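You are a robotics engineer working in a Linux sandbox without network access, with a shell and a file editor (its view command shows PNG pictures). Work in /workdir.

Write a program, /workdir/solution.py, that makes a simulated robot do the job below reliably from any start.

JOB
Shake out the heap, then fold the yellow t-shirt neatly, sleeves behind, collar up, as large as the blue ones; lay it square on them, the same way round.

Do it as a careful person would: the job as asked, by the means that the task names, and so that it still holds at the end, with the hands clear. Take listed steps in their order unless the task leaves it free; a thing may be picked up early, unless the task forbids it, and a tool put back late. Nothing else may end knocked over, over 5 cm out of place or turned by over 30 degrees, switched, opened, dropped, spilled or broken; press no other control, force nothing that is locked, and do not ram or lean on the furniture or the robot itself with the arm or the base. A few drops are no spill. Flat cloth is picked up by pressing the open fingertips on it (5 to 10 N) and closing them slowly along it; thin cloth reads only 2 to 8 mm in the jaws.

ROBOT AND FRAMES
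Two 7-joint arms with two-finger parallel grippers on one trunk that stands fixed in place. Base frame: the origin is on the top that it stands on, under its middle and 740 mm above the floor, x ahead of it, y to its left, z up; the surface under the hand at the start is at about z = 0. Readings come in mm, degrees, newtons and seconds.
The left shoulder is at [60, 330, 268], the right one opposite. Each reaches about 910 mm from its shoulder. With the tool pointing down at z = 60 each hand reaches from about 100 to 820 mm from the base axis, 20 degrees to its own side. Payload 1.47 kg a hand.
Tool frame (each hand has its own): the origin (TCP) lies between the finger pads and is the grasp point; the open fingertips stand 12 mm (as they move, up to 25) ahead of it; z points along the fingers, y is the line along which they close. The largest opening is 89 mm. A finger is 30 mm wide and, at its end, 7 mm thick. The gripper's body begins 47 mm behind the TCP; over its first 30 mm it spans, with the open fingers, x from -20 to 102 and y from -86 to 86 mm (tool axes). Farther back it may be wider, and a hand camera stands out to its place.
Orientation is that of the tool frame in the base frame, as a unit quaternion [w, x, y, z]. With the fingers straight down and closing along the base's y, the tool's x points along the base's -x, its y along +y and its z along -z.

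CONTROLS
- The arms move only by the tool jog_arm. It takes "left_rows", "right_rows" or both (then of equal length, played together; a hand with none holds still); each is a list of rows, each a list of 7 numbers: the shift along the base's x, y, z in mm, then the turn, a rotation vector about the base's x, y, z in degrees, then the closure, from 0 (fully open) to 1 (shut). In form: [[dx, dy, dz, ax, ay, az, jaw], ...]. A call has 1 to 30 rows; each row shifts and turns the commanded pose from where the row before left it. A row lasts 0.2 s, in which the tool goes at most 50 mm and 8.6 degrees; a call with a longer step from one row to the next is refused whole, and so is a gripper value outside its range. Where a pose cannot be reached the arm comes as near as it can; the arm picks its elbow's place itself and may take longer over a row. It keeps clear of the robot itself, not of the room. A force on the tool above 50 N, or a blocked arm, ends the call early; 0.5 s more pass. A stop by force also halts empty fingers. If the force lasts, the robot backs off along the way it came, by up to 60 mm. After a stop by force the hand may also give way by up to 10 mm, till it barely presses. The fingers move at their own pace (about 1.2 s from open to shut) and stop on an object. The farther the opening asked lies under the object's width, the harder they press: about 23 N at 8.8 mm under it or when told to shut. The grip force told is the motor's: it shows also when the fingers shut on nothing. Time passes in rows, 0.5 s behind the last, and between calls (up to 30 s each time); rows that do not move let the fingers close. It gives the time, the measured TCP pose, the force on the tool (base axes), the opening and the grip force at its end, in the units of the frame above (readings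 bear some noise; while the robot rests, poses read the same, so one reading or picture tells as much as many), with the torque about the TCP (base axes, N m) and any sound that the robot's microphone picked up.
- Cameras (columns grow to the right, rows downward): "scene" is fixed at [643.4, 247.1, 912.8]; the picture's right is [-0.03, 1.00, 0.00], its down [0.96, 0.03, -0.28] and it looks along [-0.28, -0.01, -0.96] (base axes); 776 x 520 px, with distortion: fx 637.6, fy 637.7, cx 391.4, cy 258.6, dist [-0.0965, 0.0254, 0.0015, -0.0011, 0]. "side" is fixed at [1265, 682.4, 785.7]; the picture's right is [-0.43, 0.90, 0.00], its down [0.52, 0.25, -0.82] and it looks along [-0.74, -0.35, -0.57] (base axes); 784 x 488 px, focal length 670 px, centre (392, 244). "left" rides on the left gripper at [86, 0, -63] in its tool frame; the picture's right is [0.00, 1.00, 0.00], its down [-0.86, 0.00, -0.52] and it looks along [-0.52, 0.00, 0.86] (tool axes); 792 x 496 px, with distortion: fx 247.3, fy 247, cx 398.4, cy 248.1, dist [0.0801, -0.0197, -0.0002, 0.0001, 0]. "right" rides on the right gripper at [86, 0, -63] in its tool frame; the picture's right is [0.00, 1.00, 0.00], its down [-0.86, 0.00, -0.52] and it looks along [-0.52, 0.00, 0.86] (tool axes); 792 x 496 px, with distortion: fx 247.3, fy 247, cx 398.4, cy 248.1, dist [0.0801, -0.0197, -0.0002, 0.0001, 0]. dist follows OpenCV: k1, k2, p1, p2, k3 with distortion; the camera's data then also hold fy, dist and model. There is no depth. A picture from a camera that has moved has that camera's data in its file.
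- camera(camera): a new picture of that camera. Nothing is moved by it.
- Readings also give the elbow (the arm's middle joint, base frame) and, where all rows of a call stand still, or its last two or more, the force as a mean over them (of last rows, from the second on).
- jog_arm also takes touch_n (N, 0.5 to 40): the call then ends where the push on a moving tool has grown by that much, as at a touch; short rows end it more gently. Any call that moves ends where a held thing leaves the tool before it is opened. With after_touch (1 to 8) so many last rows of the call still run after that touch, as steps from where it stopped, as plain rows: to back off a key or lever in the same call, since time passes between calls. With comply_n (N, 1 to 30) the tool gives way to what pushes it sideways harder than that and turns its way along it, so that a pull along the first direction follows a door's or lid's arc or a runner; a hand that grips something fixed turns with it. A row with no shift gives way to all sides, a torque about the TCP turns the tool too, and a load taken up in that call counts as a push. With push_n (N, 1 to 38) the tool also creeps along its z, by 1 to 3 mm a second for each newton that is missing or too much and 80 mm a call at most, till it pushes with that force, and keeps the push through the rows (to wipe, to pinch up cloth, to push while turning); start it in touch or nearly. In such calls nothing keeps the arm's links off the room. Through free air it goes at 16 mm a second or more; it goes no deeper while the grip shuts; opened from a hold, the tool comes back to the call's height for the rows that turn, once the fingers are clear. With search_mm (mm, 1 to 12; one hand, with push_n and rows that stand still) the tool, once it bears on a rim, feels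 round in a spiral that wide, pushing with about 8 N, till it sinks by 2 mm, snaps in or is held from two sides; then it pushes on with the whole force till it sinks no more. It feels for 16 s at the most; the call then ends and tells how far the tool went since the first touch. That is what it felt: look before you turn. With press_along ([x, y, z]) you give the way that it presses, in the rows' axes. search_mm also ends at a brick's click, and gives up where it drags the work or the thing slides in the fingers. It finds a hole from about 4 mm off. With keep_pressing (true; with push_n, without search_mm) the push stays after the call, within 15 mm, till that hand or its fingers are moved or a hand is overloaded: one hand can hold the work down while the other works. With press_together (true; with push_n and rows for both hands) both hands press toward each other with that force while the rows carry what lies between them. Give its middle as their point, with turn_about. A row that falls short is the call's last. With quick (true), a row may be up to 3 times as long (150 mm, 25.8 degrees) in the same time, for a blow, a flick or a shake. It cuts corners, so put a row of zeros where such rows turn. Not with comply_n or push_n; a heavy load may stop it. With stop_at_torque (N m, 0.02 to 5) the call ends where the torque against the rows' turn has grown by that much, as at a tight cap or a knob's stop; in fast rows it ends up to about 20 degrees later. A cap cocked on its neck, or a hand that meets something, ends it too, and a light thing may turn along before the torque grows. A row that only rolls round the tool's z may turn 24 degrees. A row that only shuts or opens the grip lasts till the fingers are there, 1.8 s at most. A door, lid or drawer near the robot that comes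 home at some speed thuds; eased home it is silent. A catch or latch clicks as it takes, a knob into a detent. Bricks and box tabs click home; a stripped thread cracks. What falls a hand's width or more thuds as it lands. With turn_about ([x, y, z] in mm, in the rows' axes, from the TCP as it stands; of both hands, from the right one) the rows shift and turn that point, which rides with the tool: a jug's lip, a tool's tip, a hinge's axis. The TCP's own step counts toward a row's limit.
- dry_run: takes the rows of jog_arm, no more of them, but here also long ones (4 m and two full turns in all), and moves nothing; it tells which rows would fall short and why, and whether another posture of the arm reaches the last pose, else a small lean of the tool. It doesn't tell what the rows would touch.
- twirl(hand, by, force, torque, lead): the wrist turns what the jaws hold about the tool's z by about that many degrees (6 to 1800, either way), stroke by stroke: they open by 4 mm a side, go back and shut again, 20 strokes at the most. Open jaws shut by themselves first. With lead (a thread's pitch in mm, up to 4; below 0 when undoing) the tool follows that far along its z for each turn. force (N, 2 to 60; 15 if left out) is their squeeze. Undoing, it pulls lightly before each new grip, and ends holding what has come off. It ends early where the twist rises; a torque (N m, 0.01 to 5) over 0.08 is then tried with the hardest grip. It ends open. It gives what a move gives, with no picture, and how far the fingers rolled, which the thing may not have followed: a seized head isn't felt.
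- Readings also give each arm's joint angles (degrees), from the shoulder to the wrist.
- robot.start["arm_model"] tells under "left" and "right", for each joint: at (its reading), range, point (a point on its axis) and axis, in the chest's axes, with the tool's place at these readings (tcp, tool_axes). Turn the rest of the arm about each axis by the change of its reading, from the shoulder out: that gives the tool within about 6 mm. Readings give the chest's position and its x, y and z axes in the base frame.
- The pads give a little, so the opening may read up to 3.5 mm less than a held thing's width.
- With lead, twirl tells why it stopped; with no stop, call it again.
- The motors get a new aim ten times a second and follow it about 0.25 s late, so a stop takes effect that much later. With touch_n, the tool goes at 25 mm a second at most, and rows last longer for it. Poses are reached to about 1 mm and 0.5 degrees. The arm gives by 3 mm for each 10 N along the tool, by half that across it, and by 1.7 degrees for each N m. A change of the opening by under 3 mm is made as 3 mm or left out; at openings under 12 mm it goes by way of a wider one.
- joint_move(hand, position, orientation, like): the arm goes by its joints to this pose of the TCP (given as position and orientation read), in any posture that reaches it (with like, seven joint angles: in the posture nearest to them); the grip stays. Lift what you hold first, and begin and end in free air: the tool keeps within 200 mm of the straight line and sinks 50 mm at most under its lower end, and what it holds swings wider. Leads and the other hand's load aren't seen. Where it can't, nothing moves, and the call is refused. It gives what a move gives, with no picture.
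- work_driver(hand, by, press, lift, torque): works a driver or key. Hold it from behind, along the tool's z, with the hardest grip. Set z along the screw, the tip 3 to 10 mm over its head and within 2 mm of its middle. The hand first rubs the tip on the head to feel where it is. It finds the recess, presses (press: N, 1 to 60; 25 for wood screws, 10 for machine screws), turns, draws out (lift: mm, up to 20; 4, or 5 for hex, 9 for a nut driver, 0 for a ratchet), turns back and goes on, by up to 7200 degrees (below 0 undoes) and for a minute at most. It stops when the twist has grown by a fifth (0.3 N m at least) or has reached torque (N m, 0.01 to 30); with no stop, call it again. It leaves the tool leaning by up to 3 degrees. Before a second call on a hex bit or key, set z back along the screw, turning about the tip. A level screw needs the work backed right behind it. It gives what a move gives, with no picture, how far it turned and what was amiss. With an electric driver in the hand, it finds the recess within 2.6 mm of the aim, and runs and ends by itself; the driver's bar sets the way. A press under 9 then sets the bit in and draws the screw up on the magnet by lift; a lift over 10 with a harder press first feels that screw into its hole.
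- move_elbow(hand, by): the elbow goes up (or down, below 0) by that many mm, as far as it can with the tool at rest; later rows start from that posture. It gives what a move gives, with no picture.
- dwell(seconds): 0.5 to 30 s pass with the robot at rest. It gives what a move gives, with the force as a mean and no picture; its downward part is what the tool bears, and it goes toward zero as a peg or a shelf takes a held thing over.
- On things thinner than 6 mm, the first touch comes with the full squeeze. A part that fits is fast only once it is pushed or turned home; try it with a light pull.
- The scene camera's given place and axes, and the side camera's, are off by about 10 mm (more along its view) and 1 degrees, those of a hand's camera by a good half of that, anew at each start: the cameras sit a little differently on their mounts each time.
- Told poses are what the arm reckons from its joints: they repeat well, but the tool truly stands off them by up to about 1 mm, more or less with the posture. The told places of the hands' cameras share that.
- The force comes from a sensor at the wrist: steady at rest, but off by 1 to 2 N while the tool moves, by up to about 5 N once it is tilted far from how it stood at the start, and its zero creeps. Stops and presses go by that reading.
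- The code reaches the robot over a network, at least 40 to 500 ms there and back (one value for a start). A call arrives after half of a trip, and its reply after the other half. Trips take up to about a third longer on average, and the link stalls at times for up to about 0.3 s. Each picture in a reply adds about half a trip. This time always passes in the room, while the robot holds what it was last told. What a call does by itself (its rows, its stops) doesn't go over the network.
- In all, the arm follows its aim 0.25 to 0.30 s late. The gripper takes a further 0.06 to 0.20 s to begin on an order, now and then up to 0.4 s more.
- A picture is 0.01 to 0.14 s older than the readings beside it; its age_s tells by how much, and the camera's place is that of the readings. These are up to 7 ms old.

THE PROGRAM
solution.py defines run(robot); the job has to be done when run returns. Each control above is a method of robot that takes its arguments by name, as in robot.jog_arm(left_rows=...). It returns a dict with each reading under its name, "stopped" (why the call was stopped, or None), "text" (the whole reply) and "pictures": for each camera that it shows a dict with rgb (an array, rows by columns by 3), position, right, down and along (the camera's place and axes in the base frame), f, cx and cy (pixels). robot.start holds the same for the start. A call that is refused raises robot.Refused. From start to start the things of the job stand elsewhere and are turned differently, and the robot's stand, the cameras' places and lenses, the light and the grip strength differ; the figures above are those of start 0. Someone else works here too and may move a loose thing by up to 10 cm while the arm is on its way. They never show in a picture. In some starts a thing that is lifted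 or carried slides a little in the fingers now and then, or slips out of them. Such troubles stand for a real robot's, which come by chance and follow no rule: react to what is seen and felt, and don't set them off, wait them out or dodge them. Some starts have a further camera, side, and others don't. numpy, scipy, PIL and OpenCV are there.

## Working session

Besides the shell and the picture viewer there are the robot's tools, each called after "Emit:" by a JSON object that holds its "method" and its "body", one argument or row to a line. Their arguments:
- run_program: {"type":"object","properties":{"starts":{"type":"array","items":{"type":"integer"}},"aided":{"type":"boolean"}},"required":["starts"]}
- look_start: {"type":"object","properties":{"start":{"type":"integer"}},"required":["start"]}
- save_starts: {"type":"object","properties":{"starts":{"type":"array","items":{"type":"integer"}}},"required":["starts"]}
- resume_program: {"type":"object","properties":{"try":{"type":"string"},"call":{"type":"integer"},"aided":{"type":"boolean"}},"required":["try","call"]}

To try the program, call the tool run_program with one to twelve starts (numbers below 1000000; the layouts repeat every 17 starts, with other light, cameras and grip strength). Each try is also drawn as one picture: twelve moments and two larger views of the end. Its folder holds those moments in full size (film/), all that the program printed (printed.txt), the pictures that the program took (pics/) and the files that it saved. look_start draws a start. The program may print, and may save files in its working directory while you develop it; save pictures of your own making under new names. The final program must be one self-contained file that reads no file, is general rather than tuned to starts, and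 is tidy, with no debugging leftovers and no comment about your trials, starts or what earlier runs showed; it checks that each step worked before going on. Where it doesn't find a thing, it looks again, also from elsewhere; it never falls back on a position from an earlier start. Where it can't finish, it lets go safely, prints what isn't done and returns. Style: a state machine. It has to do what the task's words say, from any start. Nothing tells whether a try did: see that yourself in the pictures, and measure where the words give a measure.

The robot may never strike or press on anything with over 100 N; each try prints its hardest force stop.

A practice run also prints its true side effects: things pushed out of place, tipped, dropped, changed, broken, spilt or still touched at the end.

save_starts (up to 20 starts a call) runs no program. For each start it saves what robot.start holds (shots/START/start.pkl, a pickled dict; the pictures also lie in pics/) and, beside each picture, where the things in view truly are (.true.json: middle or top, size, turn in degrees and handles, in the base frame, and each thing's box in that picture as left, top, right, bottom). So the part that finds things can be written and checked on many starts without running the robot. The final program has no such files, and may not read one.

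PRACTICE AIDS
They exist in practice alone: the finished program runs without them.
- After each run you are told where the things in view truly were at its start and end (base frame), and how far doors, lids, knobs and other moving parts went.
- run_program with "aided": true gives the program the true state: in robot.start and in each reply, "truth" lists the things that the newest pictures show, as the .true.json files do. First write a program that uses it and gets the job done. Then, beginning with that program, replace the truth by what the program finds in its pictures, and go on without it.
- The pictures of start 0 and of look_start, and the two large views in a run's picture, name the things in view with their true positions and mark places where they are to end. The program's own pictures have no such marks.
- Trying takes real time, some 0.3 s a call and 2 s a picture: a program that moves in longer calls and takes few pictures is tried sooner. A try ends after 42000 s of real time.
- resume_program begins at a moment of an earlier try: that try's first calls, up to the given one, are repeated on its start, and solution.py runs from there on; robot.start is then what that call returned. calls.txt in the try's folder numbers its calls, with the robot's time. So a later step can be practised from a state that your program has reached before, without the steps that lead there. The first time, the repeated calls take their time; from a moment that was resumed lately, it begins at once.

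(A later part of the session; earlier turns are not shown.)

View /tmp/m.jpg

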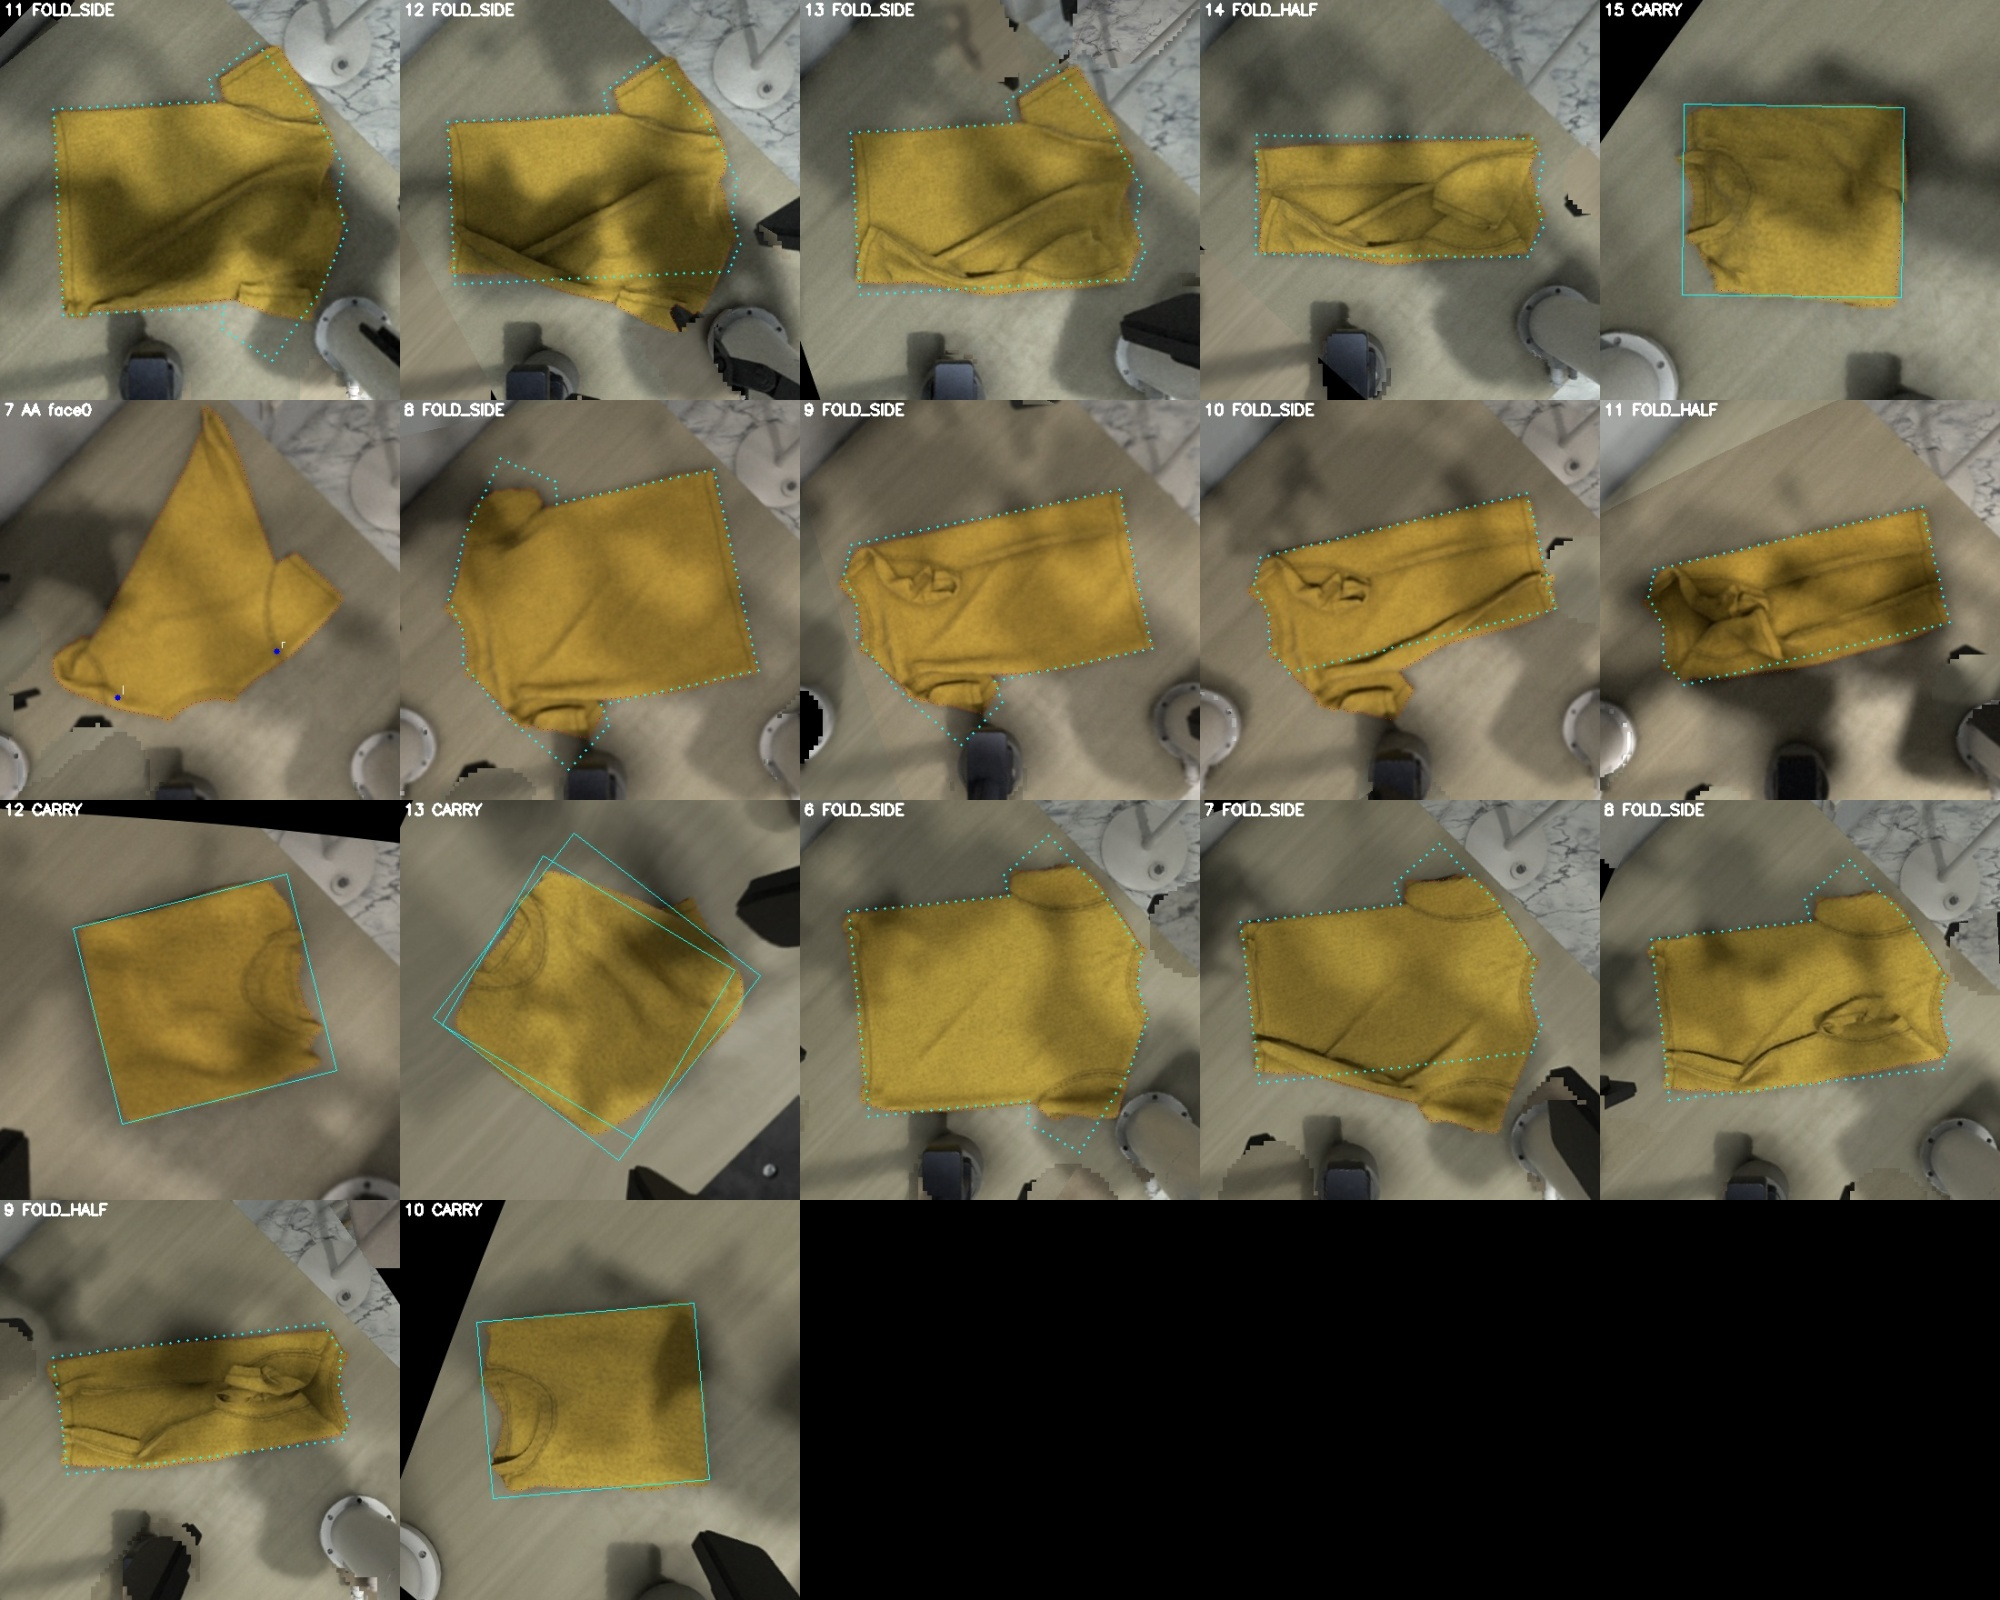

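```bash
cd /workdir; export OPENBLAS_NUM_THREADS=1; ls -d /tmp/src_0* | tail -12 | tr '\n' ' '; grep -h "crease = \|^CREASE_ROLL" /tmp/src_0*/f_plans.py | uniq -c | sort | uniq -c | tail; python /tmp/p8.py 019_start3 025_start36 025_start43 031_start111 031_start113 025_start35 | grep "own local" | cut -c1-200
```

```text
/tmp/src_025 /tmp/src_031 /tmp/src_037       3       1         crease = min(top - self.size[1], (hem + top) / 2) - CREASE_ROLL / 2
      3       1     height, crease = min(0.8 * max(norm(way[:2]) / 2, 28), highest), bearing(way) + 90
      1       1 CREASE_ROLL = 30.0      # the length of cloth that the last fold takes up
      2       1 CREASE_ROLL = 34.0      # the length of cloth that the last fold takes up
    own local [[-44.0, 115.0, 15.0], [48.0, 106.0, 15.0], [45.0, -43.0, 18.0], [-38.0, -40.0, 12.0]]
    own local [[-40.0, 137.0, 19.0], [42.0, 138.0, 46.0], [27.0, -12.0, 51.0], [-56.0, 4.0, 51.0]]
    own local [[-39.0, 93.0, 3.0], [53.0, 85.0, 6.0], [79.0, -61.0, 11.0], [-9.0, -1.0, 5.0]]
    own local [[-33.0, 71.0, 46.0], [49.0, 63.0, 47.0], [84.0, -56.0, 56.0], [-25.0, -10.0, 53.0]]
    own local [[-47.0, 116.0, 10.0], [71.0, 101.0, 12.0], [-25.0, -21.0, 6.0], [-71.0, -51.0, 10.0]]
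    own local [[-48.0, 119.0, 46.0], [55.0, 100.0, 43.0], [-3.0, -30.0, 47.0], [-76.0, -38.0, 51.0]]
    own local [[-17.0, 90.0, 3.0], [33.0, 102.0, 10.0], [2.0, -36.0, 13.0], [19.0, 27.0, 9.0]]
    own local [[-60.0, 23.0, 43.0], [-60.0, -5.0, 44.0], [58.0, -84.0, 43.0], [-5.0, -15.0, 43.0]]
    own local [[-55.0, 89.0, 4.0], [2.0, 85.0, 13.0], [-23.0, -1.0, 5.0], [26.0, 36.0, 18.0]]
    own local [[-53.0, 82.0, 45.0], [-0.0, 79.0, 52.0], [-6.0, -12.0, 46.0], [22.0, 34.0, 66.0]]
    own local [[-55.0, 123.0, 3.0], [49.0, 74.0, 8.0], [10.0, -24.0, 5.0], [-16.0, -28.0, 12.0]]
    own local [[-71.0, 126.0, 37.0], [51.0, 91.0, 52.0], [7.0, -5.0, 47.0], [-26.0, -28.0, 53.0]]
```

View /tmp/m.jpg

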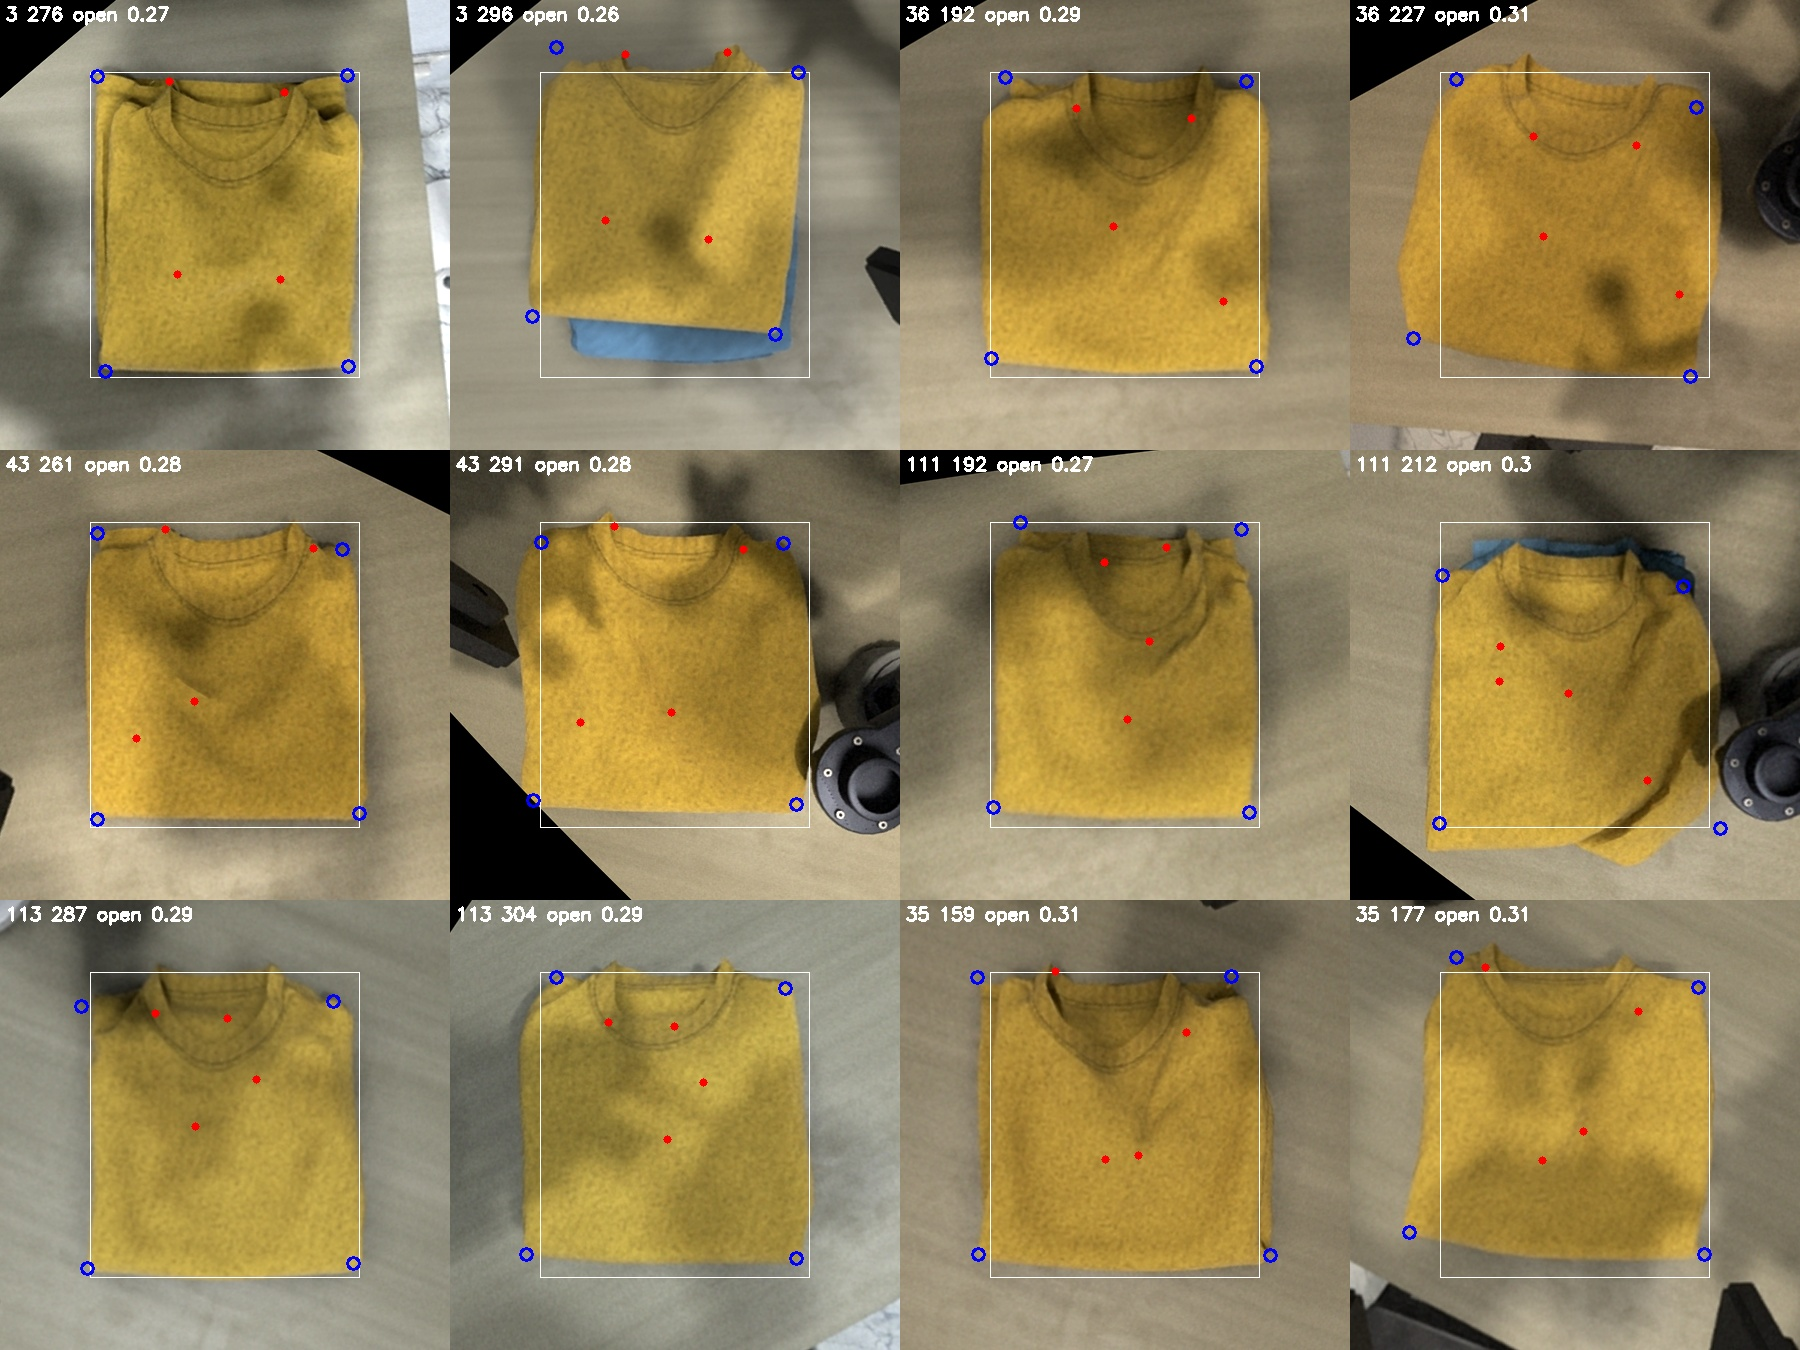

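```bash
cd /workdir; export OPENBLAS_NUM_THREADS=1; cat dev/b1.py; grep -n "def sag" -A8 src/*.py; grep -n "def easy_lean" -A6 src/*.py; ls runs/031_start111/pics | grep png | tail -42 | tr '\n' ' '; echo; ls runs/022_start3/pics | grep png | tr '\n' ' '; awk '/TAKE 14/{f=1} f&&/jog_arm|PINCH|AIM/{print; n++} n>8{exit}' runs/031_start111/printed.txt | cut -c1-190;  awk '/TAKE 14/{f=1} f&&/jog_arm|PINCH|AIM/{print; n++} n>8{exit}' runs/022_start3/printed.txt | cut -c1-190
```

```text
"""real batch with extra pictures and a time cap"""
import sys; sys.path.insert(0,'/workdir/dev')
import lib,hooks,traceback
from lib import *
from aid import Logged
CAP=7000
class B1(hooks.Watch):
    def __init__(s,robot):
        super().__init__(robot); s.cam='side' if 'side' in robot.start['pictures'] and not hooks.QUIET else 'scene'
        h=s.handler; let_go=h.let_go; stretch=h.stretch; face=s.eyes.face
        def lg(*a): s.body.look(s.cam); let_go(*a)
        def st(*a): stretch(*a); s.body.look(s.cam)
        def fc(o,frame,e):
            r=face(o,frame,e); print('  FACE',r,'cross %.0f'%s.cross(),'call',getattr(s.robot,'n',0),'frame',frame.origin[:2],round(frame.angle,1)); return r
        h.let_go=lg; h.stretch=st; s.eyes.face=fc
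    def take(s,course,*a):
        if time.time()-s.t0>CAP+(0 if s.folds is None else 2600): raise Unfinished('time cap')
        super().take(course,*a)
        if s.folds is not None: s.body.look(course.hands[0])
    def start_over(s,reason):
        if s.folds is not None and any(s.tries.values()) and time.time()-s.t0>5000: raise Unfinished(str(reason))
        return super().start_over(reason)
def run(robot):
    try: B1(robot if hooks.QUIET else Logged(robot)).run()
    except Exception: traceback.print_exc(file=sys.stdout)
src/b_arm.py:175:def sag(frame, opening):
src/b_arm.py-176-    """How far the lowest corner of the fingertips of a leaning hand lies under their middle."""
src/b_arm.py-177-    return np.abs(frame[..., 2, :2]) @ [15, opening / 2 + 4]
src/b_arm.py-178-
src/b_arm.py-179-
src/b_arm.py-180-def easy_lean(away):
src/b_arm.py-181-    """How far the tool had best lean outward at points this far from its arm's foot: more where high or far."""
src/b_arm.py-182-    radius, z = norm(away[..., :2]), away[..., 2]
src/b_arm.py-183-    return np.maximum(np.clip((z - 200) * 0.22, 0, 75) * np.clip((radius - 220) / 250, 0, 1),
src/b_arm.py:180:def easy_lean(away):
src/b_arm.py-181-    """How far the tool had best lean outward at points this far from its arm's foot: more where high or far."""
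src/b_arm.py-182-    radius, z = norm(away[..., :2]), away[..., 2]
src/b_arm.py-183-    return np.maximum(np.clip((z - 200) * 0.22, 0, 75) * np.clip((radius - 220) / 250, 0, 1),
src/b_arm.py-184-                      np.clip((np.hypot(radius, 0.5 * z) - 660) * 0.27, 0, 70))
src/b_arm.py-185-
src/b_arm.py-186-
157_scene.png 162_left.png 163_right.png 164_scene.png 168_left.png 169_right.png 173_left.png 175_side.png 179_right.png 180_left.png 181_scene.png 185_left.png 186_right.png 189_left.png 191_side.png 198_right.png 199_left.png 200_scene.png 205_left.png 206_right.png 209_left.png 212_side.png 219_right.png 220_left.png 221_scene.png 226_left.png 227_right.png 228_scene.png 233_left.png 234_right.png 237_left.png 241_side.png 248_right.png 249_left.png 250_scene.png 257_left.png 258_right.png 261_left.png 263_side.png 273_right.png 274_left.png 275_scene.png 
304_left.png 305_right.png 306_scene.png 308_right.png 309_left.png 310_scene.png 325_left.png 326_right.png 329_left.png 333_side.png 337_side.png 341_left.png 342_right.png 343_scene.png 345_right.png 346_left.png 347_scene.png 348_scene.png 349_left.png 350_right.png 353_left.png 354_right.png 355_scene.png 357_left.png 358_right.png 359_scene.png 360_side.png 361_scene.png   AIM left [7.5 0. ] 0s
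  AIM right [7.5 3. ] 0s
198 jog_arm 5  | think 0.4 real 39/4933 t 405.9(+3.7)  l[613, -4, 42] w56.0 f1 r[690, -144, 40] w56.3 f1
199 jog_arm 4 push | think 0.0 real 81/5014 t 408.4(+2.5)  l[610, -26, 37] w6.4 f3 r[668, -139, 34] w6.7 f3
  PINCH l w6.4 z13 r w6.7 z10 0s
201 jog_arm 28  | think 0.0 real 294/5315 t 415.6(+7.2)  l[-303, 39, 272] w5.2 f2 r[-176, -8, 270] w4.1 f1
202 jog_arm 11  | think 0.0 real 175/5490 t 419.4(+3.8)  l[-198, 215, 87] w4.9 f2 r[-67, 157, 86] w4.1 f0
204 jog_arm 7  | think 0.0 real 86/5584 t 421.6(+2.2)  l[-208, 260, 192] w88.7 f0 r[-33, 168, 191] w88.7 f1
  AIM left [3. 0.] 0s
16 jog_arm 1  | think 0.0 real 2/105 t 535.2(+1.4)  l[-6, 238, 162] w88.7 f1 r[427, 16, 301] w88.3 f1
17 jog_arm 1  | think 0.0 real 2/107 t 536.2(+1.0)  l[-6, 238, 163] w88.7 f0 r[427, 16, 301] w88.3 f1
  AIM left [-7.5  3. ] 0s
  AIM right [ 1.5 -4.5] 0s
24 jog_arm 4  | think 0.4 real 11/142 t 548.2(+2.7)  l[501, 130, 39] w56.0 f0 r[616, -10, 40] w56.4 f0
25 jog_arm 4 push | think 0.0 real 45/187 t 550.2(+2.0)  l[503, 108, 34] w16.3 f1 r[594, -12, 34] w16.7 f3
  PINCH l w16.3 z10 r w16.7 z9 0s
27 jog_arm 26  | think 0.0 real 128/320 t 557.1(+6.9)  l[-415, 199, 290] w6.5 f0 r[-311, 100, 278] w6.5 f1
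28 jog_arm 9  | think 0.0 real 66/386 t 560.3(+3.2)  l[-249, 349, 86] w6.5 f1 r[-141, 238, 86] w6.5 f0
```

```bash
cd /workdir; export OPENBLAS_NUM_THREADS=1; ls -ld --time-style=full-iso runs/019_start3/printed.txt runs/020_start3/printed.txt runs/021_start3/printed.txt runs/022_start3/printed.txt runs/02[6-9]*/printed.txt runs/030*/printed.txt | awk '{print $7,$9}'; grep -h "^clock\|^EXPERIMENT\|^END" runs/019_start3/printed.txt runs/02[0-2]_start3/printed.txt; grep -n "^27[0-9] " runs/019_start3/printed.txt | head -3 | cut -c1-120; cat dev/spots.py; cat src/h_holds.py
```

```text
12:41:21.197801760 runs/019_start3/printed.txt
16:18:58.586184477 runs/020_start3/printed.txt
16:50:02.910100752 runs/021_start3/printed.txt
17:06:54.414055327 runs/022_start3/printed.txt
clock 11:03:39
EXPERIMENT t01.py 15:56:59
clock 15:56:59
END 16:18:58
EXPERIMENT t02.py 16:39:25
clock 16:39:25
END 16:50:02
EXPERIMENT t03.py 16:58:28
clock 16:58:28
END 17:06:54
361:270 joint_move left  | think 0.0 real 4/4852 t 523.1(+1.3)  l[-114, 142, 272] w88.7 f1 r[468, -22, 272] w88.3 f0 dq 
362:271 joint_move left  | think 0.0 real 4/4856 t 524.5(+1.4)  l[31, 188, 136] w88.7 f1 r[468, -22, 272] w88.3 f0 dq 1
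363:272 joint_move left  | think 0.0 real 3/4859 t 525.7(+1.2)  l[42, 175, 187] w88.7 f1 r[468, -22, 272] w88.3 f0 dq 2
import sys; sys.path.insert(0,'/workdir/dev')
from lib import *
from mock0 import Kin
PILES={2:(-211,99,50),3:(-262,231,44),4:(-268,172,38),5:(-237,176,20),6:(-201,173,65),7:(-189,150,49),9:(-164,121,61),10:(-172,147,35),12:(-227,122,50),13:(-271,166,27),16:(-295,261,60),15:(-213,-390,130),14:(496,-321,210)}
SIZE=np.array([215.,244.])
def true_pile(i):
    k=Kin(i); b=[t for t in k.truth if 'blue' in t['name']]
    if b and i%17 not in(15,): return Box(b[0]['centre'],b[0]['yaw']+90,SIZE,41.)
    x,y,a=PILES[i%17]; return Box([x,y,0],a,SIZE,41.)
def handler(i):
    k=Kin(i); k.room.pile=true_pile(i); return Handler(Body(k),k.room)
def canvas(h):
    room=h.room; im=np.full((440,440,3),255,'u1'); px=lambda p:np.stack([220-p[...,1]/4.6,240-p[...,0]/4.6],-1).astype('i4')
    c=np.array([(room.end-a)*room.axes[0]+(room.wall-b)*room.axes[1] for a,b in((0,0),(1430,0),(1430,810),(0,810))]); cv2.fillPoly(im,[px(c)],(190,215,225)); cv2.line(im,px(c[0]),px(c[1]),(0,0,0),3)
    for p in h.planner.posts: cv2.circle(im,px(p),int(p[2]/4.6),(60,60,60),-1)
    cv2.fillPoly(im,[px(room.pile.corners())],(200,140,60)); cv2.circle(im,px(room.pile.at([0,100])),4,(90,40,0),-1); return im,px
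def describe(c,full=True):
    if not c: return print('  no course')
    print('  COURSE strain %.1f cost %.1f'%(c.strain,c.cost),len(c.stages),'stages')
    for k in range(c.count*full):
        print('    ',k,*['%s %s yaw %4.0f lean %2.0f to %4.0f |'%(h[0],p.round(),bearing(f[:,0]),np.degrees(np.arccos(-f[2,2])),bearing(f[:,2])) for h,(p,f) in c.poses(k).items()])
def sheet(ims,cols=3):
    while len(ims)%cols: ims.append(ims[0]*0)
    cv2.imwrite('/tmp/m.jpg',np.vstack([np.hstack(ims[i:i+cols]) for i in range(0,len(ims),cols)]))


# ---------------------------------------------------------------- choosing how to take up the crumpled shirt

ANYWHERE = 0.1          # the worth of a hold at any part that is no corner
HEAP_DEPTH = 17.0       # how far inside the edge of crumpled cloth the middle of the jaws is set


def landmarks(outline):
    """For each point of the rim, how likely a hem corner, a sleeve tip and a shoulder lies just inside it.
    A small network that was taught on simulated crumpled shirts passes what each point sees along the rim."""
    weights = iter(np.sinh(np.frombuffer(base64.b85decode("".join(WEIGHTS.split())), np.int8) / 24) / 20)

    def take(rows, columns=40):
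        return np.fromiter(weights, float, rows * columns).reshape(rows, columns)

    def layer(values, columns=40):
        return values @ take(values.shape[1], columns) + take(1, columns)

    state = np.maximum(layer(outline.features()), 0)
    for stride in (1, 3, 9, 20, 2, 6):
        taps = [np.roll(state, -stride * step, 0) for step in range(-2, 3)] + [state.mean(0)]
        state = state + np.maximum(layer(sum(tap * gain for tap, gain in zip(taps, take(6)))), 0)
    return dict(zip("HSA", 1 / (1 + np.exp(-layer(state, 3).T))))


class Choice:
    """Grips to take the shirt up by, the hold that they are hoped to give, and how sure that is.
    The span between the hands is that of the hold, unless the cloth between the grips lies straight.
    With the face of the shirt known, the first grip is at its side 1."""

    def __init__(self, hold, grips, sureness, worth, straight=False, face=0):
        self.hold, self.grips, self.sureness, self.worth, self.straight, self.face = hold, grips, sureness, worth, straight, face
        self.span = norm(grips[0].held - grips[1].held) if straight else hold.span

    def keeping_side(self, grips):
        """At which side the left hand must end for the back to come up; 0 if that is not known."""
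        return self.face if grips.get("left") is self.grips[0] else -self.face

    def face_after(self, laying, grips):
        return self.keeping_side(grips) * laying.side


class Shaker:
    """Plans the handlings that bring the shirt from a heap to lying flat with its back up."""

    def __init__(self, handler):
        self.handler, self.room = handler, handler.room
        self.used = []          # the holds so far, and the area that the shirt covered before each
        self.missed = []        # where the jaws have found no cloth since then
        self.hem = None         # the frame and the face of the shirt, if it was last laid down by its hem for sure

    def freshness(self, hold, spread):
        """A hold counts for less each time that it has lately failed to spread the shirt."""
        areas = [area for _, area in self.used[1:]] + [spread.area]
        alike = (HOLDS["HH"], SWAP) if hold is SWAP else (hold,)
        vain = sum(last in alike and after < 1.1 * before for (last, before), after in list(zip(self.used, areas))[-4:])
        return 1 if spread.flat else (0.75 if spread.open or self.hem else 0.55) ** vain

    def usable(self, middles):
        usable = self.handler.footing(middles) > 22
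        for place in self.missed:
            usable &= norm((middles - place)[..., :2]) > 20
        return usable & (np.minimum(*(reach.cost(middles) for reach in self.handler.reach.values())) < 25)

    def choices(self, outline, spread):
        hem = (spread.frame, spread.face) if spread.open else self.hem
        found = self.hem_choices(outline, *hem) if hem else []
        hem_found, middles, peaks = bool(found), outline.rim + HEAP_DEPTH * outline.inward, []
        usable = self.usable(middles) & (outline.inside(middles + HEAP_DEPTH * outline.inward) > 3)
        for part, chances in landmarks(outline).items():
            chances = (chances + norm(outline.rim - outline.centre) / 1e4) * usable * self.handler.rng.uniform(0.9, 1, len(chances))
            for _ in range(3):
                best = chances.argmax()
                if chances[best]:
                    edge = outline.rim[best] + (self.room.ground(middles[best]) + 6) * UP
                    peaks.append((part, min(chances[best], 0.99), Grip(edge, -outline.inward[best], HEAP_DEPTH, 30)))
                chances = chances * (norm(middles - middles[best]) > 70)
        found += [Choice(ONE_HAND, [grip], chance, ANYWHERE + (ONE_HAND.worth - ANYWHERE) * chance) for _, chance, grip in peaks]
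        for (part, a, first), (partner, b, second) in itertools.combinations(peaks, 2):
            hold = HOLDS["".join(sorted(part + partner))]
            if 170 < norm(first.middle - second.middle) < hold.span + 60 and not (hem_found and hold is HOLDS["HH"]):
                found.append(Choice(hold, [first, second], a * b, hold.worth * a * b + 1.8 * ANYWHERE * (a + b - 2 * a * b)))
        return found

    def hem_choices(self, outline, frame, face):
        """The choices of the hem corners, if they show where the frame has them."""
        ways = {side: heading(frame.angle + 180 + DIAGONAL * side) for side in (1, -1)}
        tips = [outline.tip(frame.at((side * HEM[0], 0)), way) for side, way in ways.items()]
        grips = [Grip(tip + (self.room.ground(tip) + 3) * UP, way, 12) for tip, way in zip(tips, ways.values())]
        corners = frame.local(np.array(tips))
        if np.abs(np.abs(corners) - HEM).max() > 75 or not self.usable(np.array([grip.middle for grip in grips])).all():
            return []
        straight = norm(tips[0] - tips[1]) > 2 * HEM[0] - 18
        return [Choice(hold, grips, 1, 1.2 * hold.worth, straight, face) for hold in (HOLDS["HH"], SWAP)[:1 + abs(face)]]

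    def taken(self, choice, area):
        """Keep in mind how the shirt, which covered so much, has been taken up."""
        self.used.append((choice.hold, area))
        self.hem = None

    def laid(self, choice, laying, grips):
        if choice.sureness == 1:
            self.hem = laying.spot, choice.face_after(laying, grips)

    def plan(self, outline, spread, spots):
        """The best choice, laying and course. A laying that may be the last is checked for the folds that follow."""
        for _ in range(3):
            choice, laying, course = self.best(outline, spread, spots)
            last = choice.sureness == 1 and choice.hold is not SWAP and choice.face_after(laying, course.grips) >= 0
            if not last or spots.bears_out(laying.spot):
                break
        return choice, laying, course

    def best(self, outline, spread, spots):
        """The choice, laying and course that promise to get the shirt flat soonest."""
        handler, plans = self.handler, []
        ways = [(0.4 * cost - 3 * HANDLING * choice.worth * self.freshness(choice.hold, spread), choice, grips)
                for choice in self.choices(outline, spread) for cost, grips in handler.hands_for(choice.grips)]
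        ways.sort(key=by_cost)
        for first in range(0, min(len(ways), 24), 6):
            for cost, choice, grips in ways[first:first + 6]:
                liking = spots.liking(choice.hold, choice.sureness, choice.keeping_side(grips))
                plans += [(cost + 0.4 * lay + rank, choice, grips, laying)
                          for rank, (lay, laying) in enumerate(spots.layings(grips, choice.hold, liking))]
            plans.sort(key=by_cost)
            best = None
            for cost, choice, grips, laying in plans[:12]:
                if best and cost > best[0]:
                    break
                course = handler.plan(grips, functools.partial(laying.keys, handler.bases, grips, choice.span))
                if course and (not best or cost + max(course.strain - 3, 0) < best[0]):
                    best = cost + max(course.strain - 3, 0), choice, laying, course
            if best:
                return best[1:]
            del plans[:12]
        raise NoWay("the arms cannot take the shirt up")ls: cannot access 'runs/02[6-9]*/printed.txt': No such file or directory
ls: cannot access 'runs/030*/printed.txt': No such file or directory
```

```bash
cd /workdir; export OPENBLAS_NUM_THREADS=1; python - <<'E'
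import cv2,numpy as np
ims=[]
for n in (14,15,0,3):
    for cam in ('scene','side'):
        import glob
        f=glob.glob(f'/workdir/shots/{n}/pics/*{cam}.png')
        ims.append(cv2.resize(cv2.imread(f[0]),(600,400)) if f else np.zeros((400,600,3),'u1'))
cv2.imwrite('/tmp/m.jpg',np.vstack([np.hstack(ims[0:2]+[ims[4]]),np.hstack(ims[2:4]+[ims[6]])]))
E
grep -v "jog_arm\|joint_move\|camera\|DRY\|AIM\|NECK\|^[a-z]" /tmp/mock_14:1.txt | cut -c1-210 | head -60
```

```text
=== MOCK 14:1
  PILE [ 500.3 -328.8    0. ] 212.1 [216.4 245.4] 
  SEE 1 area 42780 open 0 flat 0 face 0 [] None  clock 10
  REHEARSE FAILED the arms cannot fold the side in where the shirt lies 1s
  REHEARSE [138, -286] 36 folding -8.1 9s
  HOLD one sure 0.64  spot [648, -161] 168 side 1 keep 0 lift 1 strain 0.0 cost 1 l[225, -78, 7]>[613, -154, 10] lean 6 2s
  PINCH l w3.5 z8 1s
  SEE 2 area 62944 open 0 flat 0 face 0 [] None  clock 81
  HOLD one sure 0.85  spot [648, -161] 168 side 1 keep 0 lift 1 strain 1.4 cost 4 l[169, -22, 6]>[613, -154, 10] lean 6 2s
  PINCH l w3.5 z3 0s
  SEE 3 area 78868 open 0 flat 0 face 0 [] None  clock 95
  HOLD HS sure 0.76  spot [286, -308] 48 side -1 keep 0 lift 1 strain 0.3 cost 2 l[139, -73, 8]>[139, -128, 10] lean 8 r[608, -131, 7]>[481, -436, 52] lean 6 4s
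  PINCH l w3.5 z3 r w3.5 z3 0s
  STRETCH span 492 0s
  SEE 4 area 109828 open 0 flat 0 face 0 [] None  clock 112
  HOLD AA sure 0.98  spot [180, -286] 48 side -1 keep 0 lift 1 strain 0.4 cost 4 l[230, -58, 8]>[92, -160, 10] lean 8 r[512, -64, 7]>[315, -361, 12] lean 7 5s
  PINCH l w3.5 z3 r w3.5 z3 0s
  STRETCH span 325 1s
  FACE 1 cross 0 call 0 frame [460.3  21.8] 227.4
  SEE 5 area 153040 open 1 flat 0 face 1 [0.9 0.  1.7 0.4 1.7] ([460, 22], 227)  clock 139
  HOLD HH sure 1.00  spot [393, -202] 120 side -1 keep 1 lift 1 strain 0.2 cost 3 l[338, 108, 6]>[239, -251, 8] lean 10 r[566, -93, 4]>[512, -93, 10] lean 6 5s
  PINCH l w3.5 z4 r w3.5 z3 0s
  STRETCH span 351 0s
  FACE -1 cross 0 call 0 frame [ 380.7 -212.9] 121.2
  SEE 6 area 166256 open 1 flat 1 face -1 [0.8 0.3 0.8 0.  0.5] ([381, -213], 121)  clock 159
  HOLD swap sure 1.00 straight spot [498, -478] 24 side -1 keep -1 lift 1 strain 1.6 cost 13 l[509, -121, 5]>[470, -330, 56] lean 9 r[242, -287, 9]>[590, -599, 10] lean 22 18s
   MOCK clearance 5 jog {'left': (72, 24, 72, [488.0, -109.0, 3.0]), 'right': (5, 25, 5, [260.0, -268.0, 3.0])}
  PINCH l w3.5 z3 r w3.5 z3 0s
  SEE 7 area 98624 open 0 flat 0 face 0 [] None  clock 190
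  HOLD HH sure 1.00  spot [138, -286] 36 side -1 keep -1 lift 1 strain 2.9 cost 16 l[491, -344, 52]>[74, -138, 11] lean 31 r[593, -600, 4]>[259, -393, 13] lean 6 4s
  PINCH l w3.5 z44 r w3.5 z3 0s
   MOCK miss right [61.2]
   MOCK clearance 4 jog {'left': (194, 4, 194, [506.0, 81.0, 434.0]), 'right': (4, 13, 4, [649.0, -132.0, 432.0])}
  GO_ON key 4 strain 15.1 (planned 3.0) dq {'l': [-1, 0, 1, 0, 1, 0, -1], 'r': [-57, 43, 72, -9, 31, -20, -67]} {'l': [21, -32, 3, 125, -8, 39, -26], 'r': [-120, 5, 145, 107, 169, 10, -93]}
  TROUBLE Trouble('the arms cannot go on from the postures they took')
  ROOM_FOR ['left', 'right'] [0, 0, -41] of [0, 0, -109] 0s
  ROOM_FOR ['left', 'right'] [0, 0, -162] of [0, 0, -162] 0s
   MOCK clearance 9 jog {'left': (197, 4, 197, [405.0, -44.0, 274.0]), 'right': (9, 11, 9, [547.0, -257.0, 270.0])}
  ROOM_FOR ['left', 'right'] [0, 0, -164] of [0, 0, -164] 0s
  ROOM_FOR ['left'] [0, 0, 10] of [0, 0, 10] 0s
  ROOM_FOR ['right'] [0, 0, 14] of [0, 0, 14] 0s
  SEE 8 area 75660 open 0 flat 0 face 0 [] None  clock 215
  HOLD SS sure 0.50  spot [223, -286] 60 side -1 keep 0 lift 1 strain 1.0 cost 4 l[474, -10, 7]>[41, -141, 10] lean 6 r[679, -296, 7]>[440, -371, 52] lean 6 5s
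  PINCH l w3.5 z9 r w3.5 z5 0s
  STRETCH span 405 1s
  SEE 9 area 114252 open 0 flat 0 face 0 [] None  clock 249
  HOLD HS sure 0.63  spot [286, -308] 48 side -1 keep 0 lift 1 strain 0.4 cost 3 l[41, -165, 7]>[139, -128, 11] lean 6 r[440, -36, 8]>[481, -436, 53] lean 7 5s
  PINCH l w3.5 z6 r w3.5 z3 0s
  STRETCH span 479 1s
  SEE 10 area 106996 open 0 flat 0 face 0 [] None  clock 310
  HOLD AA sure 0.88  spot [180, -286] 48 side -1 keep 0 lift 1 strain 0.5 cost 4 l[208, -45, 8]>[92, -160, 10] lean 9 r[480, -58, 8]>[315, -361, 11] lean 7 4s
  PINCH l w3.5 z3 r w3.5 z3 0s
  STRETCH span 327 1s
  FACE -1 cross 0 call 0 frame [466.   16.6] 226.0
  SEE 11 area 155360 open 1 flat 0 face -1 [1.3 0.  0.8 0.3 1.5] ([466, 17], 226)  clock 338
  HOLD HH sure 1.00  spot [138, -286] 36 side -1 keep -1 lift 1 strain 0.2 cost 3 l[347, 113, 6]>[74, -138, 9] lean 11 r[562, -104, 6]>[259, -393, 16] lean 10 4s
  PINCH l w3.5 z3 r w3.5 z3 0s
  STRETCH span 353 0s
  FACE 1 cross 0 call 0 frame [ 122.8 -288.5] 37.5
  SEE 12 area 151824 open 1 flat 0 face 1 [1.2 0.2 1.7 0.4 1.8] ([123, -288], 37)  clock 355
```

View /tmp/m.jpg

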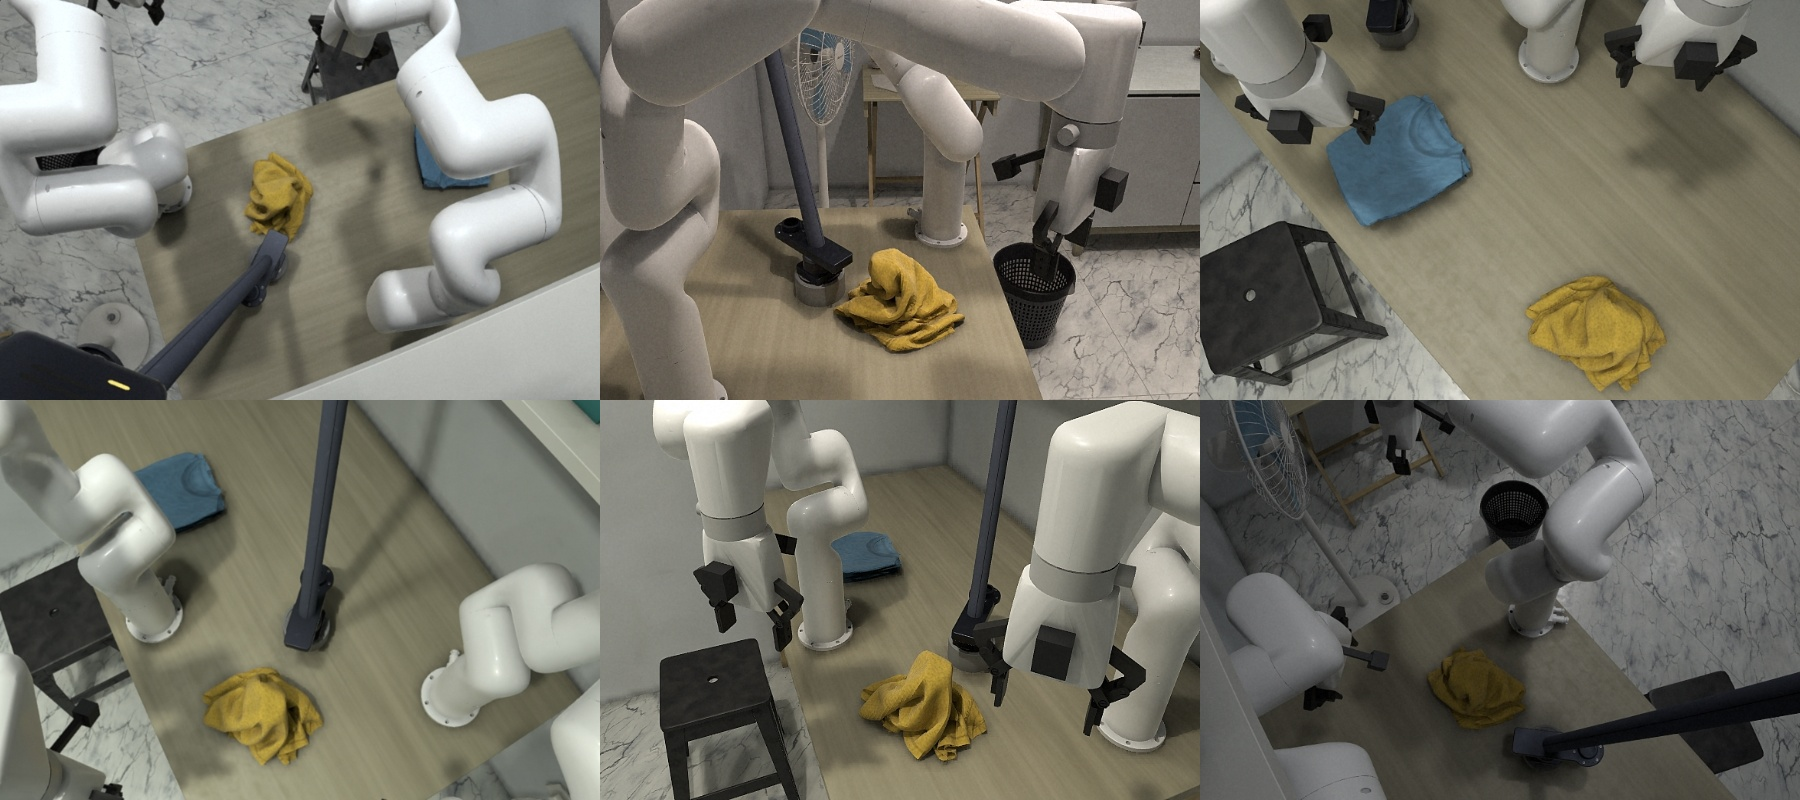

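```bash
cd /workdir; export OPENBLAS_NUM_THREADS=1; cat > /tmp/s9.py <<'E'
import sys; sys.path.insert(0,'/workdir/dev')
from spots import *
import spots as S
ims=[]
for i in map(int,sys.argv[1:]):
    h=handler(i); t=time.time(); sp=Spots(h,Folder(h,SIZE),Carrier(h,SIZE)); room=h.room
    k=2.0; im=np.full((900,900,3),255,'u1'); c0=room.table.origin; px=lambda p:np.stack([450-(p[...,1]-c0[1])/k,450-(p[...,0]-c0[0])/k],-1).astype('i4')
    c=np.array([(room.end-a)*room.axes[0]+(room.wall-b)*room.axes[1] for a,b in((0,0),(1430,0),(1430,810),(0,810))]); cv2.fillPoly(im,[px(c)],(190,215,225)); cv2.line(im,px(c[0]),px(c[1]),(0,0,0),3)
    for p in h.planner.posts: cv2.circle(im,px(p),int(p[2]/k),(60,60,60),-1)
    for hand,b in h.bases.items(): cv2.putText(im,hand[0],px(b),0,.8,(255,255,255),2); cv2.circle(im,px(b),int(780/k),(150,150,150),1)
    cv2.fillPoly(im,[px(room.pile.corners())],(200,140,60)); cv2.circle(im,px(room.pile.at([0,100])),6,(90,40,0),-1)
    cv2.polylines(im,[px(sp.home.at(pattern()))],True,(0,160,200),2)
    order=np.argsort(sp.folding); seen=[]
    for j in order[:4000]:
        f=sp.frames[j]
        if all(norm(f.origin-g.origin)+3*abs(wrap(f.angle-g.angle))>200 for g in seen) and len(seen)<7:
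            seen.append(f); cv2.arrowedLine(im,px(f.origin),px(f.at((0,470))),(0,0,200),1,tipLength=.05); cv2.putText(im,'%.0f'%sp.folding[j],px(f.origin),0,.6,(0,0,200),2); print(i,f.origin[:2].round(),f.angle,sp.folding[j].round(1),sp.proven[j].round(1))
    print(i,'home',sp.home.origin.round(),sp.home.angle,'room',bearing(room.axes[0]).round(),room.end,room.wall,'%.0fs'%(time.time()-t)); ims.append(im)
cv2.imwrite('/tmp/m.jpg',np.hstack(ims))
E
timeout 550 python /tmp/s9.py 14 15
```

```text
14 [199. 163.] 276.0 -27.0 0.0
14 [115. 205.] 312.0 -18.6 0.3
14 [ 496. -134.] 144.0 -16.6 0.0
14 [539. -49.] 204.0 -16.3 0.0
14 [ 115. -262.] 36.0 -14.0 1.0
14 [ 221. -198.] 96.0 -8.3 0.0
14 [ 221. -495.] 336.0 -8.2 0.0
14 home [ 115. -262.    0.] 36.0 room 135.0 310 440 36s
15 [ 262. -185.] 96.0 -43.3 0.0
15 [-205.  -58.] 216.0 -39.3 0.0
15 [-587. -270.] 24.0 -33.1 0.0
15 [ 113. -206.] 48.0 -29.1 0.0
15 [-566. -122.] 288.0 -25.9 0.0
15 [156. 260.] 288.0 -22.9 0.0
15 [453.  91.] 216.0 -22.1 0.0
15 home [113. 260.   0.] 312.0 room 45.0 420 440 265s
```

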